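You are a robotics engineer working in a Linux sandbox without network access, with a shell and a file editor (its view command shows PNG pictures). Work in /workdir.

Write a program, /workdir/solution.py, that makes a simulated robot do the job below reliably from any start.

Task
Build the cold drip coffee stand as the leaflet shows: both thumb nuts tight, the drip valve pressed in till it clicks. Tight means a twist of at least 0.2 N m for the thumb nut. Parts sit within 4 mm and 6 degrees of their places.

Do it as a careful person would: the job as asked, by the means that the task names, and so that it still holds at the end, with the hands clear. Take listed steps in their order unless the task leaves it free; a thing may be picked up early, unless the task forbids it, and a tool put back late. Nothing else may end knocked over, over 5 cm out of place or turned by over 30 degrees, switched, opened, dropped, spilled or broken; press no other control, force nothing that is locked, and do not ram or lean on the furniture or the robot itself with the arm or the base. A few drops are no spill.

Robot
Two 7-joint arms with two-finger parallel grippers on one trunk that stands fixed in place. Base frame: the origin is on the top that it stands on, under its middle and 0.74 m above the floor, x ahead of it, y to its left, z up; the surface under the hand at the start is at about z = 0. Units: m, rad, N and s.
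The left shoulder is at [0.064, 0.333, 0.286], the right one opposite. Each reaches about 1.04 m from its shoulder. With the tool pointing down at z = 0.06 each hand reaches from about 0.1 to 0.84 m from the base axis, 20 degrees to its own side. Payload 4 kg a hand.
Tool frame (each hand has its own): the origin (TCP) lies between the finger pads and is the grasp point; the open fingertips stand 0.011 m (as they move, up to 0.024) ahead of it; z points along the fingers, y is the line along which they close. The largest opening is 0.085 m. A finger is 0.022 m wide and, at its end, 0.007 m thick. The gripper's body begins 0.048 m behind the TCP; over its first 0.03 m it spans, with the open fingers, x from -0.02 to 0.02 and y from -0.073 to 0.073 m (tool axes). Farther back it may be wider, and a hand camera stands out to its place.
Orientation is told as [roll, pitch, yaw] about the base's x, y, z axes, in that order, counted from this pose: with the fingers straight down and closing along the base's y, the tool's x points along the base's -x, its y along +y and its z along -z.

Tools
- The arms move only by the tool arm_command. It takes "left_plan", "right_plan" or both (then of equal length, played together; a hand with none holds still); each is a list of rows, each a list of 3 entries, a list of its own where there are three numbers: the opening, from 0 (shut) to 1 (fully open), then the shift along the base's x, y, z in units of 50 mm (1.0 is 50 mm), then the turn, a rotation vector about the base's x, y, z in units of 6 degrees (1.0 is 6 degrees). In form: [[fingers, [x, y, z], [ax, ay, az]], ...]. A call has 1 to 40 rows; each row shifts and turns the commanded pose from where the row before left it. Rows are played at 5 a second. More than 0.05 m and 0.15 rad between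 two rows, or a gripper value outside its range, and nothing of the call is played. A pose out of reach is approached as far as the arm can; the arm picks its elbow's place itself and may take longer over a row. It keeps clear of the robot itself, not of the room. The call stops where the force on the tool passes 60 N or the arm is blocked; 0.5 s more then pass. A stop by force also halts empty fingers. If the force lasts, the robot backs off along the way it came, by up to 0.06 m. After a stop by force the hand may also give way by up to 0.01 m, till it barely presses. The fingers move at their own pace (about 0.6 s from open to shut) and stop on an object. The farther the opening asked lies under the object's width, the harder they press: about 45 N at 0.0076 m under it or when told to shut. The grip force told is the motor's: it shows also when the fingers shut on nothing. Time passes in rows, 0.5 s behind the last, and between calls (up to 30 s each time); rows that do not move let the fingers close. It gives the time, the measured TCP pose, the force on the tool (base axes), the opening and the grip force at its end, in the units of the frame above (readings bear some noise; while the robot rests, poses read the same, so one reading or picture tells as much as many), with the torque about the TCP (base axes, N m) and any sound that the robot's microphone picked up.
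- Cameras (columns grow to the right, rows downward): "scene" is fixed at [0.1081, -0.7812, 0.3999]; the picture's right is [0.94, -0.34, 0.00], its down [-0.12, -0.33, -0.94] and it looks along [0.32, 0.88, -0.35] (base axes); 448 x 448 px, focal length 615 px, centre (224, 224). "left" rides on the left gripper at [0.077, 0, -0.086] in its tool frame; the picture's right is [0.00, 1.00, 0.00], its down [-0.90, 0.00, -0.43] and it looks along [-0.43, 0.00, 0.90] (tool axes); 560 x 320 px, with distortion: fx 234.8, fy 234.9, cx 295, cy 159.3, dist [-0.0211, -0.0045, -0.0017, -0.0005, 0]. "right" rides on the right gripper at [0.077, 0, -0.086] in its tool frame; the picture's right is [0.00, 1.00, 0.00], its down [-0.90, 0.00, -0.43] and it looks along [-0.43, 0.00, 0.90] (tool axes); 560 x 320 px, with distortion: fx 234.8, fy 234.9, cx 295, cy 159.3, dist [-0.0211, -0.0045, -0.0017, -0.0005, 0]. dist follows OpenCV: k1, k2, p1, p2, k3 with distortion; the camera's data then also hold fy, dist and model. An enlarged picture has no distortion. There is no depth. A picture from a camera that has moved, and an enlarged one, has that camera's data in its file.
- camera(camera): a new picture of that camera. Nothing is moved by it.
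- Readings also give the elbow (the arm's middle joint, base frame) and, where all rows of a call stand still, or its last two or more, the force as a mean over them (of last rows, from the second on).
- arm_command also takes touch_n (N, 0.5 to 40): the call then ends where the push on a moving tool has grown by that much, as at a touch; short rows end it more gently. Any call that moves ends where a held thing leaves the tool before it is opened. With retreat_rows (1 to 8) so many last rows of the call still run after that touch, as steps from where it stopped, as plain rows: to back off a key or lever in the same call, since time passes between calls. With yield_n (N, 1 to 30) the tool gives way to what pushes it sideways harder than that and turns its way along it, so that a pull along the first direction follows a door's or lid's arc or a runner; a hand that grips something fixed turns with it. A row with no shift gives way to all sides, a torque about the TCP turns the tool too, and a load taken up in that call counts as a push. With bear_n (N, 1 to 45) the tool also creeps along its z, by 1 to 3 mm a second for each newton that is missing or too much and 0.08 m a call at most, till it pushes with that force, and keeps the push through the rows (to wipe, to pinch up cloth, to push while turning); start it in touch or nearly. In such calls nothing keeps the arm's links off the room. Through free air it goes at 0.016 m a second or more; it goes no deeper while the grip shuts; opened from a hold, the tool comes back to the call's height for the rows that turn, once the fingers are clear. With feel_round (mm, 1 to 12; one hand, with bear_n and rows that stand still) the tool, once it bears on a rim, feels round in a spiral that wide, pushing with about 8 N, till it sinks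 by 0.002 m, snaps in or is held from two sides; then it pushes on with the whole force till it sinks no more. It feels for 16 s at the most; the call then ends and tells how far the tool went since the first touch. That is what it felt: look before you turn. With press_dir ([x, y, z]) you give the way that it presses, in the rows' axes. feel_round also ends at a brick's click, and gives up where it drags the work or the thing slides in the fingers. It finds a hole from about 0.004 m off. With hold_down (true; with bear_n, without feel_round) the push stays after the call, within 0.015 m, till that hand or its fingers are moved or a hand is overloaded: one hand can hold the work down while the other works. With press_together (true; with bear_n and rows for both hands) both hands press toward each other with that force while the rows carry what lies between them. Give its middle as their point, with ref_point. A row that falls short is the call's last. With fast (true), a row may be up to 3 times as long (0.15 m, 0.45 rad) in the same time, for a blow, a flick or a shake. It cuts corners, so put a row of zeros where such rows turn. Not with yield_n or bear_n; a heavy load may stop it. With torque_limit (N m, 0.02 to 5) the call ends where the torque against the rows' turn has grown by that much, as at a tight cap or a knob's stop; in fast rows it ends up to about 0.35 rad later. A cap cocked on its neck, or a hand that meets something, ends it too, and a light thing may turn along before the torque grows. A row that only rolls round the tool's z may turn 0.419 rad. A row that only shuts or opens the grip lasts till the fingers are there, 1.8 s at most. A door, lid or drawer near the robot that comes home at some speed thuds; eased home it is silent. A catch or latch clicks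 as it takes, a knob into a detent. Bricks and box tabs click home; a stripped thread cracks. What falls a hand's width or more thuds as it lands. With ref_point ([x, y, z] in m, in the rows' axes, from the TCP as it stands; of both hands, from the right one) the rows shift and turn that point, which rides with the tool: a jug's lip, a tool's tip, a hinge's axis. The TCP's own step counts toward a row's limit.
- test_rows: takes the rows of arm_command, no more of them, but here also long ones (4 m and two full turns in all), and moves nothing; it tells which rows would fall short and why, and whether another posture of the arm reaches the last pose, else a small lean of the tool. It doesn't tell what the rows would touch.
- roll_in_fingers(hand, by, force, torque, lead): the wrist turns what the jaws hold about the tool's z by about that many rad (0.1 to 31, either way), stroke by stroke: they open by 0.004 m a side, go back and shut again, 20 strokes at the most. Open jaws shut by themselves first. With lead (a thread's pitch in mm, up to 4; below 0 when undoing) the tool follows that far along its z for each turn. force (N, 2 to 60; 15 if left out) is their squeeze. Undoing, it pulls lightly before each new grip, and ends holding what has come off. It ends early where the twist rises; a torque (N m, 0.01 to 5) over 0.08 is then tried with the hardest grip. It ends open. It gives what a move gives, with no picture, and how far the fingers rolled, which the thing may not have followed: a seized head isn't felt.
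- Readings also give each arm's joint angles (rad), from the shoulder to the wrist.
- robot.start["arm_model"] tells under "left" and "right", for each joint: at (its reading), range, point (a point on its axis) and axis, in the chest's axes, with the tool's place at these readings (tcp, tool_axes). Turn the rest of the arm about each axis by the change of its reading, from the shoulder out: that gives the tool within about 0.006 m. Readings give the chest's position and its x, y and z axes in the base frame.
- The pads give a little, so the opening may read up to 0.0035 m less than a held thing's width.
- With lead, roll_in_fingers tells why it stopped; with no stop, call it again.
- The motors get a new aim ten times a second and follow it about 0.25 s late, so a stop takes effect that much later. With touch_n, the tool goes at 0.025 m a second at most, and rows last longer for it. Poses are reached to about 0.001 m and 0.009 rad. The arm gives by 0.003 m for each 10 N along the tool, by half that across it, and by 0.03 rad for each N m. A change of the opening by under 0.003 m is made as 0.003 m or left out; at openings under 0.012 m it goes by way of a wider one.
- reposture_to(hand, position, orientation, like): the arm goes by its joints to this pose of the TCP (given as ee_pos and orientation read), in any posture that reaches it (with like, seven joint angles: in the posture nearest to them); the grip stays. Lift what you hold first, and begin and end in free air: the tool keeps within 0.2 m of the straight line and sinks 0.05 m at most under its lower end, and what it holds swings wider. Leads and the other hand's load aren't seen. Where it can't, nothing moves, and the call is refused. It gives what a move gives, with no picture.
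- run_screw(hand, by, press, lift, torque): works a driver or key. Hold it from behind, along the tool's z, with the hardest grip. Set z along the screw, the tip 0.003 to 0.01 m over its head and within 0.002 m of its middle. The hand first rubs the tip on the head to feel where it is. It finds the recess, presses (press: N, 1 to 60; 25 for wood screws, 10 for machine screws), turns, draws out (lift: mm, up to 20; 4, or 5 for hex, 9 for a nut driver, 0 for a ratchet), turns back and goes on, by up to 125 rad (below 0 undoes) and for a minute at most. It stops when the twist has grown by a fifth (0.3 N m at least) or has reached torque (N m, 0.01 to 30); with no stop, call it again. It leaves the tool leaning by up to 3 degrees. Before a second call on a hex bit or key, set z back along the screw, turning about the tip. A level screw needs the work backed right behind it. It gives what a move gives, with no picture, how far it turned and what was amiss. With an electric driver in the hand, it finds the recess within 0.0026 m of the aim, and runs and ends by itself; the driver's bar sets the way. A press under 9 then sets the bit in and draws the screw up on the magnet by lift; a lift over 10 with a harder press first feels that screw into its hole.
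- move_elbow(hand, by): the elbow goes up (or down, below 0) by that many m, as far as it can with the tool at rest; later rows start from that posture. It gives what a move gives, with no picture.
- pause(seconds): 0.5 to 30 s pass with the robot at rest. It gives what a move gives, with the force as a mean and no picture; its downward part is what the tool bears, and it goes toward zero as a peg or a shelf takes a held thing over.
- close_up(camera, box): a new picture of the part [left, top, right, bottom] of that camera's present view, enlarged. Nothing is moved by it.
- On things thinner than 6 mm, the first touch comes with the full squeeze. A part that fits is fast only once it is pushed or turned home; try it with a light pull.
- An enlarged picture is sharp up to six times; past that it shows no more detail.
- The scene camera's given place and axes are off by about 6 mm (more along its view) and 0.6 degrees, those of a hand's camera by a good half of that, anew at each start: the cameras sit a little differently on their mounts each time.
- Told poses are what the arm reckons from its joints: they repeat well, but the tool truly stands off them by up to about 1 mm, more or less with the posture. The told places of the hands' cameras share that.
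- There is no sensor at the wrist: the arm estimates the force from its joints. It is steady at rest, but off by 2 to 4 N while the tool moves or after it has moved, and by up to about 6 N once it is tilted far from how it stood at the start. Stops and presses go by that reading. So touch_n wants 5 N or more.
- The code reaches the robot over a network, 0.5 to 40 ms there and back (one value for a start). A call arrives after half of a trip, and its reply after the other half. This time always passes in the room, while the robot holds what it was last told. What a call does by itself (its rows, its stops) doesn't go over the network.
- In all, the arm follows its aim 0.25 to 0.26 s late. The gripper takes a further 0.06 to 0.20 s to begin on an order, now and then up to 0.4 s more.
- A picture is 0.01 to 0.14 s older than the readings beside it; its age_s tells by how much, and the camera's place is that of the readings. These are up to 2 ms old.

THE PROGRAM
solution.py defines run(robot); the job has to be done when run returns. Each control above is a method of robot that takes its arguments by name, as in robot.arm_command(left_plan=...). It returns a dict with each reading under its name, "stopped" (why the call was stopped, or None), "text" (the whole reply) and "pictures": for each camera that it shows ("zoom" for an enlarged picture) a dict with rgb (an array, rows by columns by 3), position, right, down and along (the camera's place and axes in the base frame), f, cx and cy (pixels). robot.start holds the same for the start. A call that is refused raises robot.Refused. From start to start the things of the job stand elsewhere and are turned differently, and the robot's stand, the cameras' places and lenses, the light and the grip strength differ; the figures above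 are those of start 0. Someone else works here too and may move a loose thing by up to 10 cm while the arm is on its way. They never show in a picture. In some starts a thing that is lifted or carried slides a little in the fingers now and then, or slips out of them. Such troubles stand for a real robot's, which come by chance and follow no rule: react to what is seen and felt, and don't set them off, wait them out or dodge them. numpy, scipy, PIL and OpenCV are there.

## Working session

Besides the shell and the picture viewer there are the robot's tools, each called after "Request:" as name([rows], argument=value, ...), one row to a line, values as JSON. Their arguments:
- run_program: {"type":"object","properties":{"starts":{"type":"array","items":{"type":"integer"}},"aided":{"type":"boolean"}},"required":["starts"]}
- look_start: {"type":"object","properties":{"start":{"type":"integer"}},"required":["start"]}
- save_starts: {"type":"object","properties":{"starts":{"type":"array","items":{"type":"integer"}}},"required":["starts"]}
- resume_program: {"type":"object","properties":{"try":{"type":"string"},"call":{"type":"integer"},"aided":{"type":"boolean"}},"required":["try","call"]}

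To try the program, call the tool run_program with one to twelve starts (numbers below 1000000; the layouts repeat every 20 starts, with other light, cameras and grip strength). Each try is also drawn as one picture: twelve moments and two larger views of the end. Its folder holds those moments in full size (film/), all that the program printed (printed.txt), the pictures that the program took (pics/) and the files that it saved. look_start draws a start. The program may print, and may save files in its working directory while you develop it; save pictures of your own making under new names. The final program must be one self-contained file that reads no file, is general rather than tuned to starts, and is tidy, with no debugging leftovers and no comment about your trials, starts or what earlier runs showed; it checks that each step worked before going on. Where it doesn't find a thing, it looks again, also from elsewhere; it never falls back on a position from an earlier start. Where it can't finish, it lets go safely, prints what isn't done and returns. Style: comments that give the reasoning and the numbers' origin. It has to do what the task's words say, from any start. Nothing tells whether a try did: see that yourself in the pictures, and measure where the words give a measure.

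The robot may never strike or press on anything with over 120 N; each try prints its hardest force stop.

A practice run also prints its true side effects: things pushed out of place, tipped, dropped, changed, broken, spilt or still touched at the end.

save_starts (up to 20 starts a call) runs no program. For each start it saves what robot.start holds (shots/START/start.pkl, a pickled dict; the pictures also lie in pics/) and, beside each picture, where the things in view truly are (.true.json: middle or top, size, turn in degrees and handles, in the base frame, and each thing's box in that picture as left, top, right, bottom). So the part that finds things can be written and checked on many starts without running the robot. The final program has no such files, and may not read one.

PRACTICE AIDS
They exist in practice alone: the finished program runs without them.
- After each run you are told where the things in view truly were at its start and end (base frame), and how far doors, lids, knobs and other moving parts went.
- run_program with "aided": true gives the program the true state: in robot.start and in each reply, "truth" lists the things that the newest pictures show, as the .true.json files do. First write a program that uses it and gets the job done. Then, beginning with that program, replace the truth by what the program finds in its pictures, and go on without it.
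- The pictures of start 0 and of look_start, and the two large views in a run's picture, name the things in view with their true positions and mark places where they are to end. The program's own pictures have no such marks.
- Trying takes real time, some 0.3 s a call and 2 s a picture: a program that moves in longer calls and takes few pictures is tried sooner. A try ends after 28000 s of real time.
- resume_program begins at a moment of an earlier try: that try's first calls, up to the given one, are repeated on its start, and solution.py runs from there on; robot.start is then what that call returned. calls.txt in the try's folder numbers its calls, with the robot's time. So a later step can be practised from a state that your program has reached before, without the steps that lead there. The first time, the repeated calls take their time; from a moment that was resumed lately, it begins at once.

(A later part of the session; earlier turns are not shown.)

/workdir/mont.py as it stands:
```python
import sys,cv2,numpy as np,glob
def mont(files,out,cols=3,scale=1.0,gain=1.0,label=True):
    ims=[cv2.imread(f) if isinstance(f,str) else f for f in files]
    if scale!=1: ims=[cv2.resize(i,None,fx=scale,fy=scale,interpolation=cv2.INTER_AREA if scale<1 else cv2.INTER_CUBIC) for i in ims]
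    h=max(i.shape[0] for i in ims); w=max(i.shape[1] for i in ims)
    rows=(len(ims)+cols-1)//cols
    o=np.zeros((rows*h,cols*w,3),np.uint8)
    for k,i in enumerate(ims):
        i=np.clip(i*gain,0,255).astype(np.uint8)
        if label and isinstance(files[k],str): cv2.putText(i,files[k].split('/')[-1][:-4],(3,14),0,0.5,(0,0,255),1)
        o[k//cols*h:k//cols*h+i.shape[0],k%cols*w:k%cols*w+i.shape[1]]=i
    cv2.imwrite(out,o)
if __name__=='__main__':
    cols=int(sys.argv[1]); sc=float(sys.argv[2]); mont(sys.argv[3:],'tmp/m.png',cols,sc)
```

View /workdir/tmp/m.png

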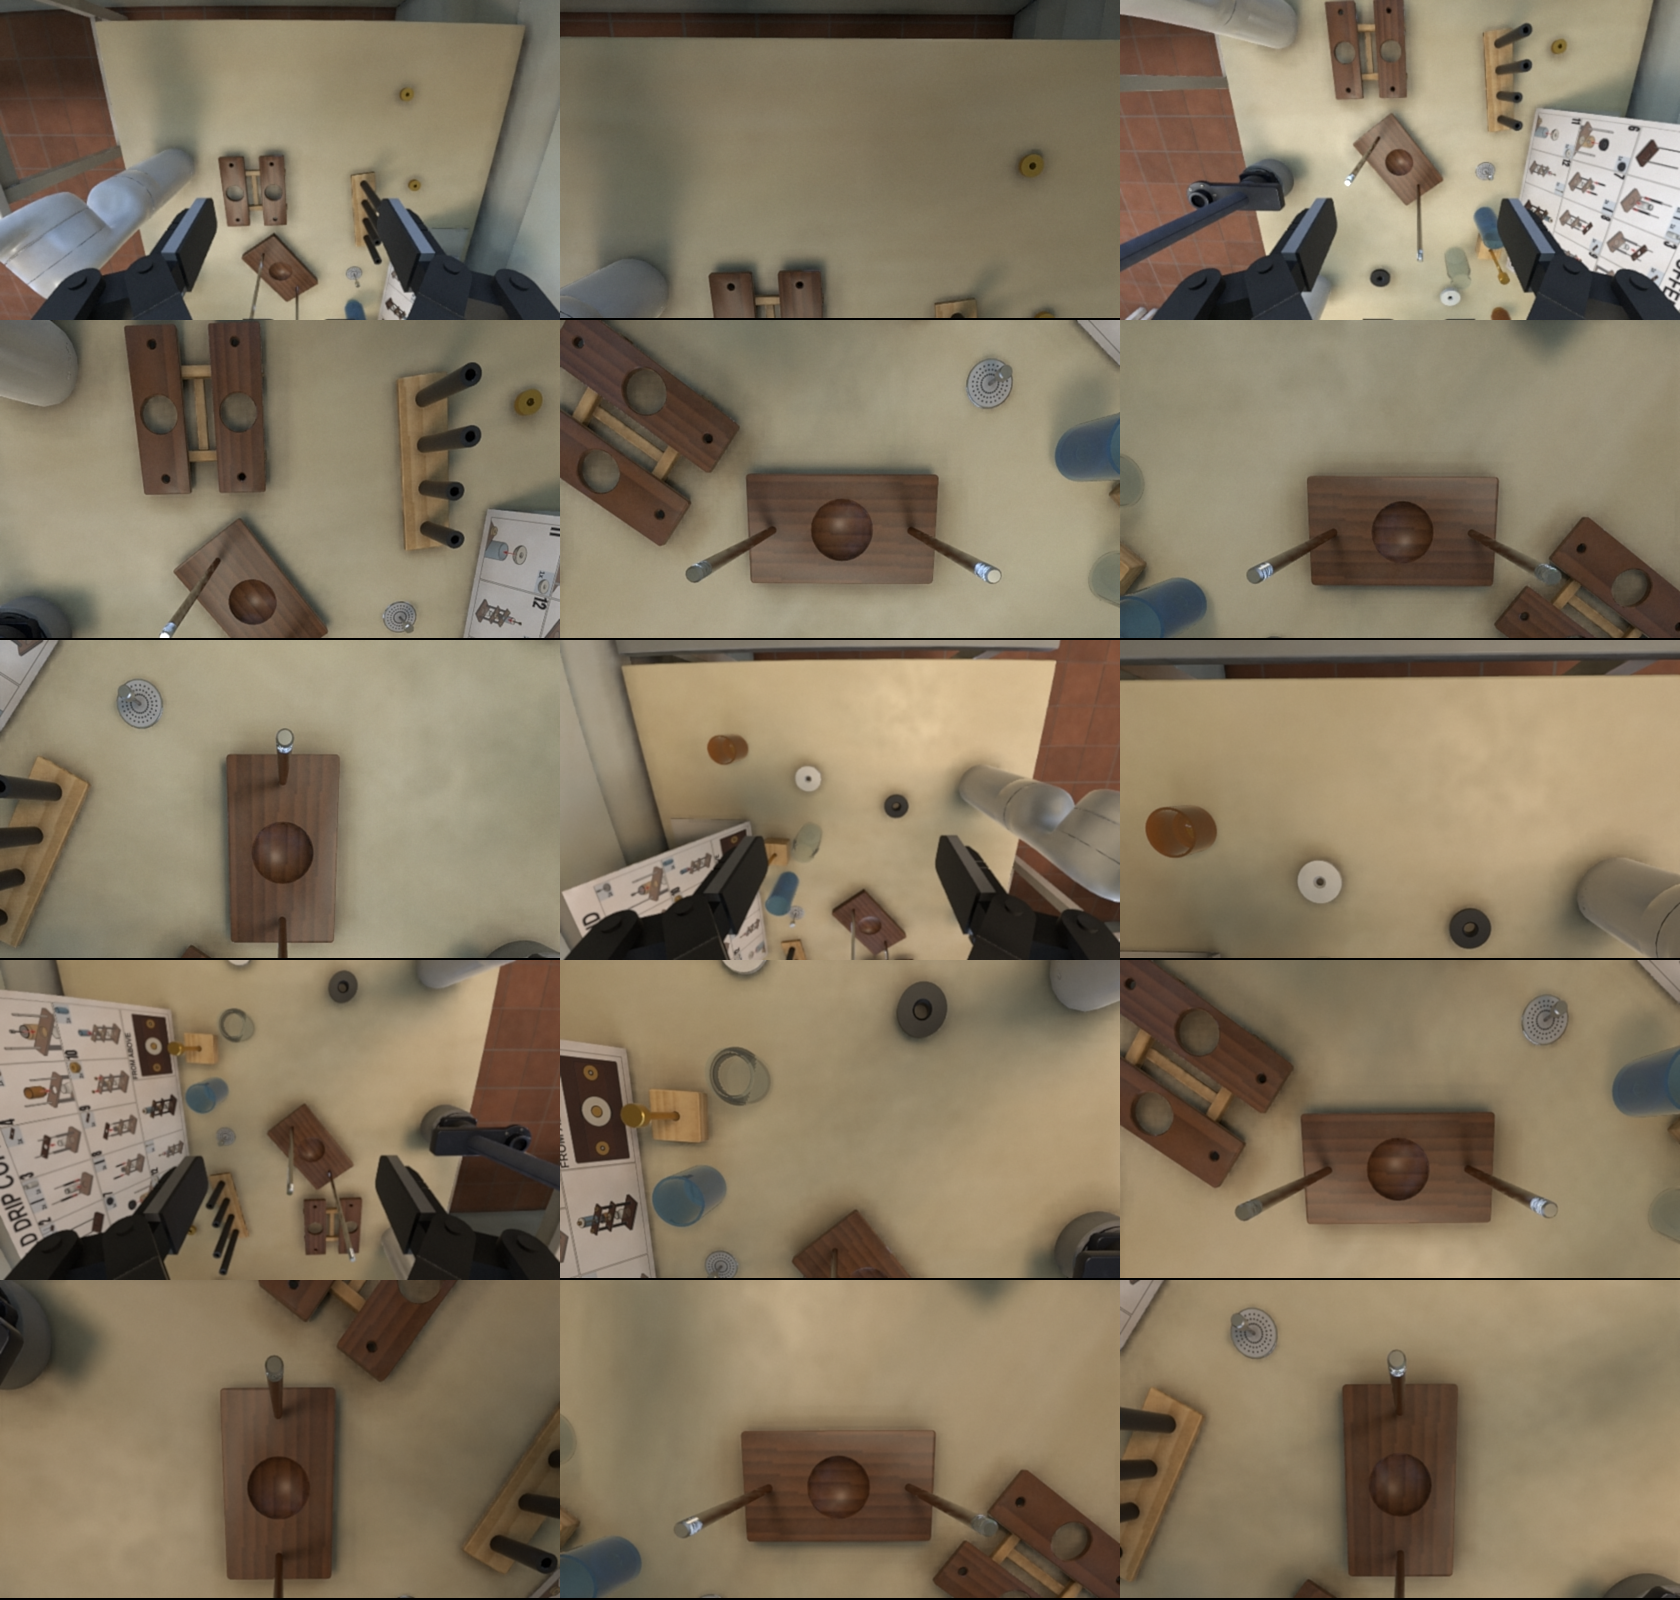

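Request:
run_program(starts=[32,33,34,35,36,37,38,39], aided=true)

```text
start 32: the program ran to its end; ended at 87 s after 35 calls; force stops 0; side effects: none; picture: runs/011_start32/film.png
truly, at the start (base frame, m): stand base middle [0.287, 0.087, 0.132], turned 91.0 degrees; long sleeve middle [0.436, 0.362, 0.07], turned -87.0 degrees; short sleeve middle [0.442, 0.262, 0.053], turned -87.0 degrees; stand shelf middle [0.244, 0.409, 0.017], turned -87.0 degrees; long sleeve middle [0.439, 0.312, 0.07], turned -87.0 degrees; short sleeve middle [0.445, 0.212, 0.053], turned -87.0 degrees; stand shelf middle [0.334, 0.414, 0.017], turned -87.0 degrees; coffee jug middle [0.428, 0.062, 0.046], turned -107.0 degrees; grounds cup middle [0.176, -0.201, 0.034], turned -34.0 degrees; water tank middle [0.113, 0.077, 0.051], turned -76.0 degrees; steel filter middle [0.285, -0.214, 0.023], turned -90.0 degrees; cup lid middle [0.337, -0.099, 0.008], turned -160.0 degrees; tank lid middle [0.258, -0.301, 0.008], turned 175.0 degrees; thumb nut middle [0.214, 0.251, 0.007], turned 162.0 degrees; thumb nut middle [0.211, 0.646, 0.007], turned 178.0 degrees; drip valve middle [0.433, -0.03, 0.066], turned -56.0 degrees
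truly, at the end (base frame, m): stand base middle [0.287, 0.087, 0.132], turned 91.0 degrees; long sleeve middle [0.436, 0.362, 0.07], turned -87.0 degrees; short sleeve middle [0.442, 0.262, 0.053], turned -87.0 degrees; stand shelf middle [0.244, 0.409, 0.017], turned -87.0 degrees; long sleeve middle [0.439, 0.312, 0.07], turned -87.0 degrees; short sleeve middle [0.445, 0.212, 0.053], turned -87.0 degrees; stand shelf middle [0.334, 0.414, 0.017], turned -87.0 degrees; coffee jug middle [0.428, 0.062, 0.046], turned -107.0 degrees; grounds cup middle [0.176, -0.201, 0.034], turned -34.0 degrees; water tank middle [0.113, 0.077, 0.051], turned -76.0 degrees; steel filter middle [0.285, -0.214, 0.023], turned -90.0 degrees; cup lid middle [0.337, -0.099, 0.008], turned -160.0 degrees; tank lid middle [0.258, -0.301, 0.008], turned 175.0 degrees; thumb nut middle [0.214, 0.251, 0.007], turned 162.0 degrees; drip valve middle [0.433, -0.03, 0.066], turned -56.0 degrees; shelf rest middle [0.289, 0.411, 0.006], turned -87.0 degrees

start 33: the program ran to its end; ended at 97 s after 36 calls; force stops 0; side effects: none; picture: runs/011_start33/film.png
truly, at the start (base frame, m): stand base middle [0.329, 0.079, 0.132], turned 82.0 degrees; long sleeve middle [0.492, 0.357, 0.07], turned -89.0 degrees; short sleeve middle [0.493, 0.257, 0.053], turned -89.0 degrees; stand shelf middle [0.23, 0.34, 0.017], turned -87.0 degrees; long sleeve middle [0.493, 0.307, 0.07], turned -89.0 degrees; short sleeve middle [0.494, 0.207, 0.053], turned -89.0 degrees; stand shelf middle [0.32, 0.345, 0.017], turned -87.0 degrees; coffee jug middle [0.41, 0.241, 0.046], turned -69.0 degrees; grounds cup middle [0.148, -0.138, 0.034], turned 126.0 degrees; water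 tank middle [0.156, 0.112, 0.051], turned 151.0 degrees; steel filter middle [0.443, -0.028, 0.023], turned -168.0 degrees; cup lid middle [0.253, -0.176, 0.008], turned -77.0 degrees; tank lid middle [0.446, -0.33, 0.008], turned 170.0 degrees; thumb nut middle [0.256, 0.485, 0.007], turned 5.0 degrees; thumb nut middle [0.566, 0.316, 0.007], turned -92.0 degrees; drip valve middle [0.496, 0.048, 0.066], turned -84.0 degrees
truly, at the end (base frame, m): stand base middle [0.329, 0.079, 0.132], turned 82.0 degrees; long sleeve middle [0.492, 0.357, 0.07], turned -89.0 degrees; short sleeve middle [0.493, 0.257, 0.053], turned -89.0 degrees; stand shelf middle [0.23, 0.34, 0.017], turned -87.0 degrees; long sleeve middle [0.493, 0.307, 0.07], turned -89.0 degrees; short sleeve middle [0.494, 0.207, 0.053], turned -89.0 degrees; stand shelf middle [0.32, 0.345, 0.017], turned -87.0 degrees; coffee jug middle [0.41, 0.241, 0.046], turned -69.0 degrees; grounds cup middle [0.148, -0.138, 0.034], turned 126.0 degrees; water tank middle [0.156, 0.112, 0.051], turned 151.0 degrees; steel filter middle [0.443, -0.028, 0.023], turned -168.0 degrees; cup lid middle [0.253, -0.176, 0.008], turned -77.0 degrees; tank lid middle [0.446, -0.33, 0.008], turned 170.0 degrees; thumb nut middle [0.256, 0.485, 0.007], turned 5.0 degrees; thumb nut middle [0.566, 0.316, 0.007], turned -92.0 degrees; drip valve middle [0.496, 0.048, 0.066], turned -84.0 degrees

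start 34: the program ran to its end; ended at 97 s after 36 calls; force stops 0; side effects: none; picture: runs/011_start34/film.png
truly, at the start (base frame, m): stand base middle [0.145, 0.044, 0.132], turned 97.0 degrees; long sleeve middle [0.481, 0.429, 0.07], turned -94.0 degrees; short sleeve middle [0.475, 0.329, 0.053], turned -94.0 degrees; stand shelf middle [0.23, 0.267, 0.017], turned -116.0 degrees; long sleeve middle [0.478, 0.379, 0.07], turned -94.0 degrees; short sleeve middle [0.472, 0.279, 0.053], turned -94.0 degrees; stand shelf middle [0.31, 0.227, 0.017], turned -116.0 degrees; coffee jug middle [0.36, 0.056, 0.046], turned 19.0 degrees; grounds cup middle [0.182, -0.133, 0.034], turned -167.0 degrees; water tank middle [0.466, -0.264, 0.051], turned -172.0 degrees; steel filter middle [0.448, 0.039, 0.023], turned -107.0 degrees; cup lid middle [0.429, -0.374, 0.008], turned 120.0 degrees; tank lid middle [0.182, -0.374, 0.008], turned 5.0 degrees; thumb nut middle [0.446, 0.501, 0.007], turned 12.0 degrees; thumb nut middle [0.293, 0.449, 0.007], turned -72.0 degrees; drip valve middle [0.328, -0.156, 0.066], turned -79.0 degrees
truly, at the end (base frame, m): stand base middle [0.145, 0.044, 0.132], turned 97.0 degrees; long sleeve middle [0.481, 0.429, 0.07], turned -94.0 degrees; short sleeve middle [0.475, 0.329, 0.053], turned -94.0 degrees; stand shelf middle [0.23, 0.267, 0.017], turned -116.0 degrees; long sleeve middle [0.478, 0.379, 0.07], turned -94.0 degrees; short sleeve middle [0.472, 0.279, 0.053], turned -94.0 degrees; stand shelf middle [0.31, 0.227, 0.017], turned -116.0 degrees; coffee jug middle [0.36, 0.056, 0.046], turned 19.0 degrees; grounds cup middle [0.182, -0.133, 0.034], turned -167.0 degrees; water tank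 middle [0.466, -0.264, 0.051], turned -172.0 degrees; steel filter middle [0.448, 0.039, 0.023], turned -107.0 degrees; cup lid middle [0.429, -0.374, 0.008], turned 120.0 degrees; tank lid middle [0.182, -0.374, 0.008], turned 5.0 degrees; thumb nut middle [0.446, 0.501, 0.007], turned 12.0 degrees; thumb nut middle [0.293, 0.449, 0.007], turned -72.0 degrees; drip valve middle [0.328, -0.156, 0.066], turned -79.0 degrees

start 35: the program ran to its end; ended at 93 s after 36 calls; force stops 0; side effects: none; picture: runs/011_start35/film.png
truly, at the start (base frame, m): stand base middle [0.346, 0.001, 0.132], turned -78.0 degrees; long sleeve middle [0.516, 0.321, 0.07], turned -104.0 degrees; short sleeve middle [0.492, 0.223, 0.053], turned -104.0 degrees; stand shelf middle [0.196, 0.264, 0.017], turned -90.0 degrees; long sleeve middle [0.504, 0.272, 0.07], turned -104.0 degrees; short sleeve middle [0.481, 0.175, 0.053], turned -104.0 degrees; stand shelf middle [0.286, 0.264, 0.017], turned -90.0 degrees; coffee jug middle [0.474, 0.029, 0.046], turned 28.0 degrees; grounds cup middle [0.34, -0.176, 0.034], turned -146.0 degrees; water tank middle [0.317, -0.344, 0.051], turned 65.0 degrees; steel filter middle [0.202, 0.023, 0.023], turned -149.0 degrees; cup lid middle [0.5, -0.439, 0.008], turned 119.0 degrees; tank lid middle [0.528, -0.257, 0.008], turned 172.0 degrees; thumb nut middle [0.414, 0.54, 0.007], turned 95.0 degrees; thumb nut middle [0.33, 0.407, 0.007], turned 20.0 degrees; drip valve middle [0.49, -0.125, 0.066], turned -71.0 degrees
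truly, at the end (base frame, m): stand base middle [0.346, 0.001, 0.132], turned -78.0 degrees; long sleeve middle [0.516, 0.321, 0.07], turned -104.0 degrees; short sleeve middle [0.492, 0.223, 0.053], turned -104.0 degrees; stand shelf middle [0.196, 0.264, 0.017], turned -90.0 degrees; long sleeve middle [0.504, 0.272, 0.07], turned -104.0 degrees; short sleeve middle [0.481, 0.175, 0.053], turned -104.0 degrees; stand shelf middle [0.286, 0.264, 0.017], turned -90.0 degrees; coffee jug middle [0.474, 0.029, 0.046], turned 28.0 degrees; grounds cup middle [0.34, -0.176, 0.034], turned -146.0 degrees; water tank middle [0.317, -0.344, 0.051], turned 65.0 degrees; steel filter middle [0.202, 0.023, 0.023], turned -149.0 degrees; cup lid middle [0.5, -0.439, 0.008], turned 119.0 degrees; tank lid middle [0.528, -0.257, 0.008], turned 172.0 degrees; thumb nut middle [0.414, 0.54, 0.007], turned 95.0 degrees; thumb nut middle [0.33, 0.407, 0.007], turned 20.0 degrees; drip valve middle [0.49, -0.125, 0.066], turned -71.0 degrees

start 36: the program ran to its end; ended at 93 s after 36 calls; force stops 0; side effects: none; picture: runs/011_start36/film.png
truly, at the start (base frame, m): stand base middle [0.329, -0.045, 0.132], turned 16.0 degrees; long sleeve middle [0.478, 0.273, 0.07], turned -83.0 degrees; short sleeve middle [0.49, 0.173, 0.053], turned -83.0 degrees; stand shelf middle [0.201, 0.184, 0.017], turned -69.0 degrees; long sleeve middle [0.484, 0.223, 0.07], turned -83.0 degrees; short sleeve middle [0.496, 0.124, 0.053], turned -83.0 degrees; stand shelf middle [0.285, 0.217, 0.017], turned -69.0 degrees; coffee jug middle [0.445, -0.408, 0.046], turned -74.0 degrees; grounds cup middle [0.316, -0.405, 0.034], turned 26.0 degrees; water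 tank middle [0.281, -0.275, 0.051], turned 111.0 degrees; steel filter middle [0.214, -0.193, 0.023], turned -178.0 degrees; cup lid middle [0.383, -0.534, 0.008], turned -165.0 degrees; tank lid middle [0.527, -0.272, 0.008], turned -177.0 degrees; thumb nut middle [0.393, 0.31, 0.007], turned -167.0 degrees; thumb nut middle [0.562, 0.248, 0.007], turned -43.0 degrees; drip valve middle [0.426, -0.239, 0.066], turned -127.0 degrees
truly, at the end (base frame, m): stand base middle [0.329, -0.045, 0.132], turned 16.0 degrees; long sleeve middle [0.478, 0.273, 0.07], turned -83.0 degrees; short sleeve middle [0.49, 0.173, 0.053], turned -83.0 degrees; stand shelf middle [0.201, 0.184, 0.017], turned -69.0 degrees; long sleeve middle [0.484, 0.223, 0.07], turned -83.0 degrees; short sleeve middle [0.496, 0.124, 0.053], turned -83.0 degrees; stand shelf middle [0.285, 0.217, 0.017], turned -69.0 degrees; coffee jug middle [0.445, -0.408, 0.046], turned -74.0 degrees; grounds cup middle [0.316, -0.405, 0.034], turned 26.0 degrees; water tank middle [0.281, -0.275, 0.051], turned 111.0 degrees; steel filter middle [0.214, -0.193, 0.023], turned -178.0 degrees; cup lid middle [0.383, -0.534, 0.008], turned -165.0 degrees; tank lid middle [0.527, -0.272, 0.008], turned -177.0 degrees; thumb nut middle [0.393, 0.31, 0.007], turned -167.0 degrees; thumb nut middle [0.562, 0.248, 0.007], turned -43.0 degrees; drip valve middle [0.426, -0.239, 0.066], turned -127.0 degrees

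start 37: the program ran to its end; ended at 82 s after 33 calls; force stops 0; side effects: none; picture: runs/011_start37/film.png
truly, at the start (base frame, m): stand base middle [0.166, 0.006, 0.132], turned 101.0 degrees; long sleeve middle [0.495, 0.274, 0.07], turned -96.0 degrees; short sleeve middle [0.485, 0.174, 0.053], turned -96.0 degrees; stand shelf middle [0.241, 0.312, 0.017], turned -104.0 degrees; long sleeve middle [0.49, 0.224, 0.07], turned -96.0 degrees; short sleeve middle [0.479, 0.125, 0.053], turned -96.0 degrees; stand shelf middle [0.329, 0.291, 0.017], turned -104.0 degrees; coffee jug middle [0.446, 0.029, 0.046], turned 92.0 degrees; grounds cup middle [0.342, -0.245, 0.034], turned 22.0 degrees; water tank middle [0.345, -0.385, 0.051], turned -52.0 degrees; steel filter middle [0.178, -0.154, 0.023], turned 92.0 degrees; cup lid middle [0.487, -0.265, 0.008], turned -59.0 degrees; tank lid middle [0.231, -0.281, 0.008], turned -67.0 degrees; thumb nut middle [0.378, 0.488, 0.007], turned 89.0 degrees; thumb nut middle [0.202, 0.464, 0.007], turned 110.0 degrees; drip valve middle [0.374, -0.155, 0.066], turned -86.0 degrees
truly, at the end (base frame, m): stand base middle [0.166, 0.006, 0.132], turned 101.0 degrees; long sleeve middle [0.495, 0.274, 0.07], turned -96.0 degrees; short sleeve middle [0.485, 0.174, 0.053], turned -96.0 degrees; stand shelf middle [0.241, 0.312, 0.017], turned -104.0 degrees; long sleeve middle [0.49, 0.224, 0.07], turned -96.0 degrees; short sleeve middle [0.479, 0.125, 0.053], turned -96.0 degrees; stand shelf middle [0.329, 0.291, 0.017], turned -104.0 degrees; coffee jug middle [0.446, 0.029, 0.046], turned 92.0 degrees; grounds cup middle [0.342, -0.245, 0.034], turned 22.0 degrees; water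 tank middle [0.345, -0.385, 0.051], turned -52.0 degrees; steel filter middle [0.178, -0.154, 0.023], turned 92.0 degrees; cup lid middle [0.487, -0.265, 0.008], turned -59.0 degrees; tank lid middle [0.231, -0.281, 0.008], turned -67.0 degrees; thumb nut middle [0.378, 0.488, 0.007], turned 89.0 degrees; thumb nut middle [0.202, 0.464, 0.007], turned 110.0 degrees; drip valve middle [0.374, -0.155, 0.066], turned -86.0 degrees
skip -1.3788101090755203

start 38: the program ran to its end; ended at 91 s after 36 calls; force stops 0; side effects: none; picture: runs/011_start38/film.png
truly, at the start (base frame, m): stand base middle [0.356, 0.035, 0.132], turned -99.0 degrees; long sleeve middle [0.477, 0.361, 0.07], turned -89.0 degrees; short sleeve middle [0.48, 0.261, 0.053], turned -89.0 degrees; stand shelf middle [0.271, 0.294, 0.017], turned -74.0 degrees; long sleeve middle [0.478, 0.311, 0.07], turned -89.0 degrees; short sleeve middle [0.481, 0.211, 0.053], turned -89.0 degrees; stand shelf middle [0.357, 0.318, 0.017], turned -74.0 degrees; coffee jug middle [0.212, 0.14, 0.046], turned 96.0 degrees; grounds cup middle [0.39, -0.48, 0.034], turned 103.0 degrees; water tank middle [0.509, -0.007, 0.051], turned -29.0 degrees; steel filter middle [0.288, -0.137, 0.023], turned 177.0 degrees; cup lid middle [0.179, -0.362, 0.008], turned 126.0 degrees; tank lid middle [0.453, -0.264, 0.008], turned 166.0 degrees; thumb nut middle [0.502, 0.135, 0.007], turned -53.0 degrees; thumb nut middle [0.553, 0.305, 0.007], turned -111.0 degrees; drip valve middle [0.404, -0.17, 0.066], turned -87.0 degrees
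truly, at the end (base frame, m): stand base middle [0.356, 0.035, 0.132], turned -99.0 degrees; long sleeve middle [0.477, 0.361, 0.07], turned -89.0 degrees; short sleeve middle [0.48, 0.261, 0.053], turned -89.0 degrees; stand shelf middle [0.271, 0.294, 0.017], turned -74.0 degrees; long sleeve middle [0.478, 0.311, 0.07], turned -89.0 degrees; short sleeve middle [0.481, 0.211, 0.053], turned -89.0 degrees; stand shelf middle [0.357, 0.318, 0.017], turned -74.0 degrees; coffee jug middle [0.212, 0.14, 0.046], turned 96.0 degrees; grounds cup middle [0.39, -0.48, 0.034], turned 103.0 degrees; water tank middle [0.509, -0.007, 0.051], turned -29.0 degrees; steel filter middle [0.288, -0.137, 0.023], turned 177.0 degrees; cup lid middle [0.179, -0.362, 0.008], turned 126.0 degrees; tank lid middle [0.453, -0.264, 0.008], turned 166.0 degrees; thumb nut middle [0.502, 0.135, 0.007], turned -53.0 degrees; thumb nut middle [0.553, 0.305, 0.007], turned -111.0 degrees; drip valve middle [0.404, -0.17, 0.066], turned -87.0 degrees

start 39: the program ran to its end; ended at 82 s after 31 calls; force stops 0; side effects: none; picture: runs/011_start39/film.png
truly, at the start (base frame, m): stand base middle [0.387, 0.137, 0.132], turned -166.0 degrees; long sleeve middle [0.49, 0.434, 0.07], turned -93.0 degrees; short sleeve middle [0.484, 0.334, 0.053], turned -93.0 degrees; stand shelf middle [0.214, 0.389, 0.017], turned -100.0 degrees; long sleeve middle [0.487, 0.384, 0.07], turned -93.0 degrees; short sleeve middle [0.481, 0.284, 0.053], turned -93.0 degrees; stand shelf middle [0.302, 0.373, 0.017], turned -100.0 degrees; coffee jug middle [0.335, -0.121, 0.046], turned -11.0 degrees; grounds cup middle [0.119, -0.02, 0.034], turned 132.0 degrees; water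 tank middle [0.26, -0.297, 0.051], turned -14.0 degrees; steel filter middle [0.534, -0.274, 0.023], turned -23.0 degrees; cup lid middle [0.453, -0.166, 0.008], turned -61.0 degrees; tank lid middle [0.413, -0.01, 0.008], turned -63.0 degrees; thumb nut middle [0.565, 0.443, 0.007], turned 39.0 degrees; drip valve middle [0.5, -0.047, 0.066], turned -90.0 degrees; peg holder middle [0.485, 0.359, 0.015], turned -93.0 degrees
truly, at the end (base frame, m): stand base middle [0.387, 0.137, 0.132], turned -166.0 degrees; long sleeve middle [0.49, 0.434, 0.07], turned -93.0 degrees; short sleeve middle [0.484, 0.334, 0.053], turned -93.0 degrees; stand shelf middle [0.214, 0.389, 0.017], turned -100.0 degrees; long sleeve middle [0.487, 0.384, 0.07], turned -93.0 degrees; short sleeve middle [0.481, 0.284, 0.053], turned -93.0 degrees; stand shelf middle [0.302, 0.373, 0.017], turned -100.0 degrees; coffee jug middle [0.335, -0.121, 0.046], turned -11.0 degrees; grounds cup middle [0.119, -0.02, 0.034], turned 132.0 degrees; water tank middle [0.26, -0.297, 0.051], turned -14.0 degrees; steel filter middle [0.534, -0.274, 0.023], turned -23.0 degrees; cup lid middle [0.453, -0.166, 0.008], turned -61.0 degrees; tank lid middle [0.413, -0.01, 0.008], turned -63.0 degrees; thumb nut middle [0.204, 0.572, 0.007], turned -147.0 degrees; thumb nut middle [0.565, 0.443, 0.007], turned 39.0 degrees; drip valve middle [0.5, -0.047, 0.066], turned -90.0 degrees
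skip 0.24434609527920614
skip 1.8151424220741028
```

```bash
cd /workdir && ls runs/00[5-8]_start0/pics | head -150 | tr '\n' ' '; cat tmp/tri.py
```

```text
runs/005_start0/pics: 000_left.json 000_left.png 000_right.json 000_right.png 000_scene.json 000_scene.png 001_zoom.json 001_zoom.png 002_zoom.json 002_zoom.png 003_zoom.json 003_zoom.png 004_zoom.json 004_zoom.png 005_zoom.json 005_zoom.png 006_zoom.json 006_zoom.png 007_zoom.json 007_zoom.png 008_zoom.json 008_zoom.png 009_zoom.json 009_zoom.png 014_scene.json 014_scene.png 015_zoom.json 015_zoom.png 016_zoom.json 016_zoom.png 019_zoom.json 019_zoom.png 023_zoom.json 023_zoom.png 026_zoom.json 026_zoom.png  runs/006_start0/pics: 000_left.json 000_left.png 000_right.json 000_right.png 000_scene.json 000_scene.png  runs/007_start0/pics: 000_left.json 000_left.png 000_right.json 000_right.png 000_scene.json 000_scene.png 049_right.json 049_right.png 051_right.json 051_right.png 053_right.json 053_right.png 056_right.json 056_right.png 058_right.json 058_right.png 060_right.json 060_right.png  runs/008_start0/pics: 000_left.json 000_left.png 000_right.json 000_right.png 000_scene.json 000_scene.png 005_right.json 005_right.png 008_right.json 008_right.png 012_right.json 012_right.png 015_right.json 015_right.png 018_right.json 018_right.png 022_right.json 022_right.png 025_right.json 025_right.png 028_right.json 028_right.png 032_right.json 032_right.png 035_right.json 035_right.png 038_right.json 038_right.png 042_right.json 042_right.png 045_right.json 045_right.png 048_right.json 048_right.png 052_right.json 052_right.png 055_right.json 055_right.png 058_right.json 058_right.png 062_right.json 062_right.png 065_right.json 065_right.png 068_right.json 068_right.png 072_right.json 072_right.png 075_right.json 075_right.png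 078_right.json 078_right.png 080_right.json 080_right.png 085_left.json 085_left.png 088_left.json 088_left.png 091_left.json 091_left.png 093_left.json 093_left.png import sys; sys.path.insert(0,'.')
from meas import *
np.set_printoptions(precision=3,suppress=True)
def ray(p,u,v):
    K=np.array([[p['f'],0,p['cx']],[0,p.get('fy',p['f']),p['cy']],[0,0,1]])
    x,y=cv2.undistortPoints(np.array([[[u,v]]],float),K,np.array(p.get('dist',np.zeros(5))))[0,0]
    d=p['along']+x*p['right']+y*p['down']; return p['position'],d/np.linalg.norm(d)
def tri(*rs):
    A=sum(np.eye(3)-np.outer(d,d) for o,d in rs); b=sum((np.eye(3)-np.outer(d,d))@o for o,d in rs); return np.linalg.solve(A,b)
def atz(r,z,ax=2): o,d=r; return o+d*(z-o[ax])/d[ax]
if __name__=='__main__':
    a,b,c,d,e=[load(f'runs/008_start0/pics/{n}.png') for n in ('078_right','080_right','085_left','088_left','091_left')]
    P=tri(ray(a,176/1.5,326/1.5),ray(b,53/1.5,309/1.5)); print('front right',P)
    print('front left',atz(ray(b,500/1.5,370/1.5),P[2]),'back left',atz(ray(b,515/1.5,330/1.5),P[2]))
    print('bracket',tri(ray(a,683/1.5,265/1.5),ray(b,435/1.5,257/1.5)))
    print('table corners',atz(ray(e,222/1.5,82/1.5),0),atz(ray(e,703/1.5,122/1.5),0))
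    print('room corner',tri(ray(c,648/1.5,275/1.5),ray(e,210/1.5,345/1.5)))
    import pickle
    ims=[]
    for s in (2,3,5,6,8,11,14,15,17,19):
        p=pickle.load(open(f'shots/{s}/start.pkl','rb'))['pictures']['scene']; im=np.ascontiguousarray(p['rgb'][...,::-1])
        def line(A,B,col):
            u=proj(p,np.array([A,B])).astype(int); cv2.line(im,tuple(map(int,u[0])),tuple(map(int,u[1])),col,1)
        for x in (-0.2,-0.1,0,0.1):
            line([x,-0.1,0],[x,0.1,0],(0,0,255)); line([x,0,0],[x,0,0.3],(0,255,0))
        for y in (-0.1,0,0.1): line([-0.2,y,0],[0.1,y,0],(0,0,255))
        for z in (0.1,0.2,0.3): line([-0.2,0,z],[0.1,0,z],(0,255,0))
        ims.append(im)
    from mont import mont
    mont(ims[:8],'tmp/m.png',4)
```

```bash
cd /workdir && python3 mont.py 3 1.0 runs/005_start0/pics/00[1-9]_zoom.png runs/005_start0/pics/0[12]?_zoom.png
```

```text
(no output)
```

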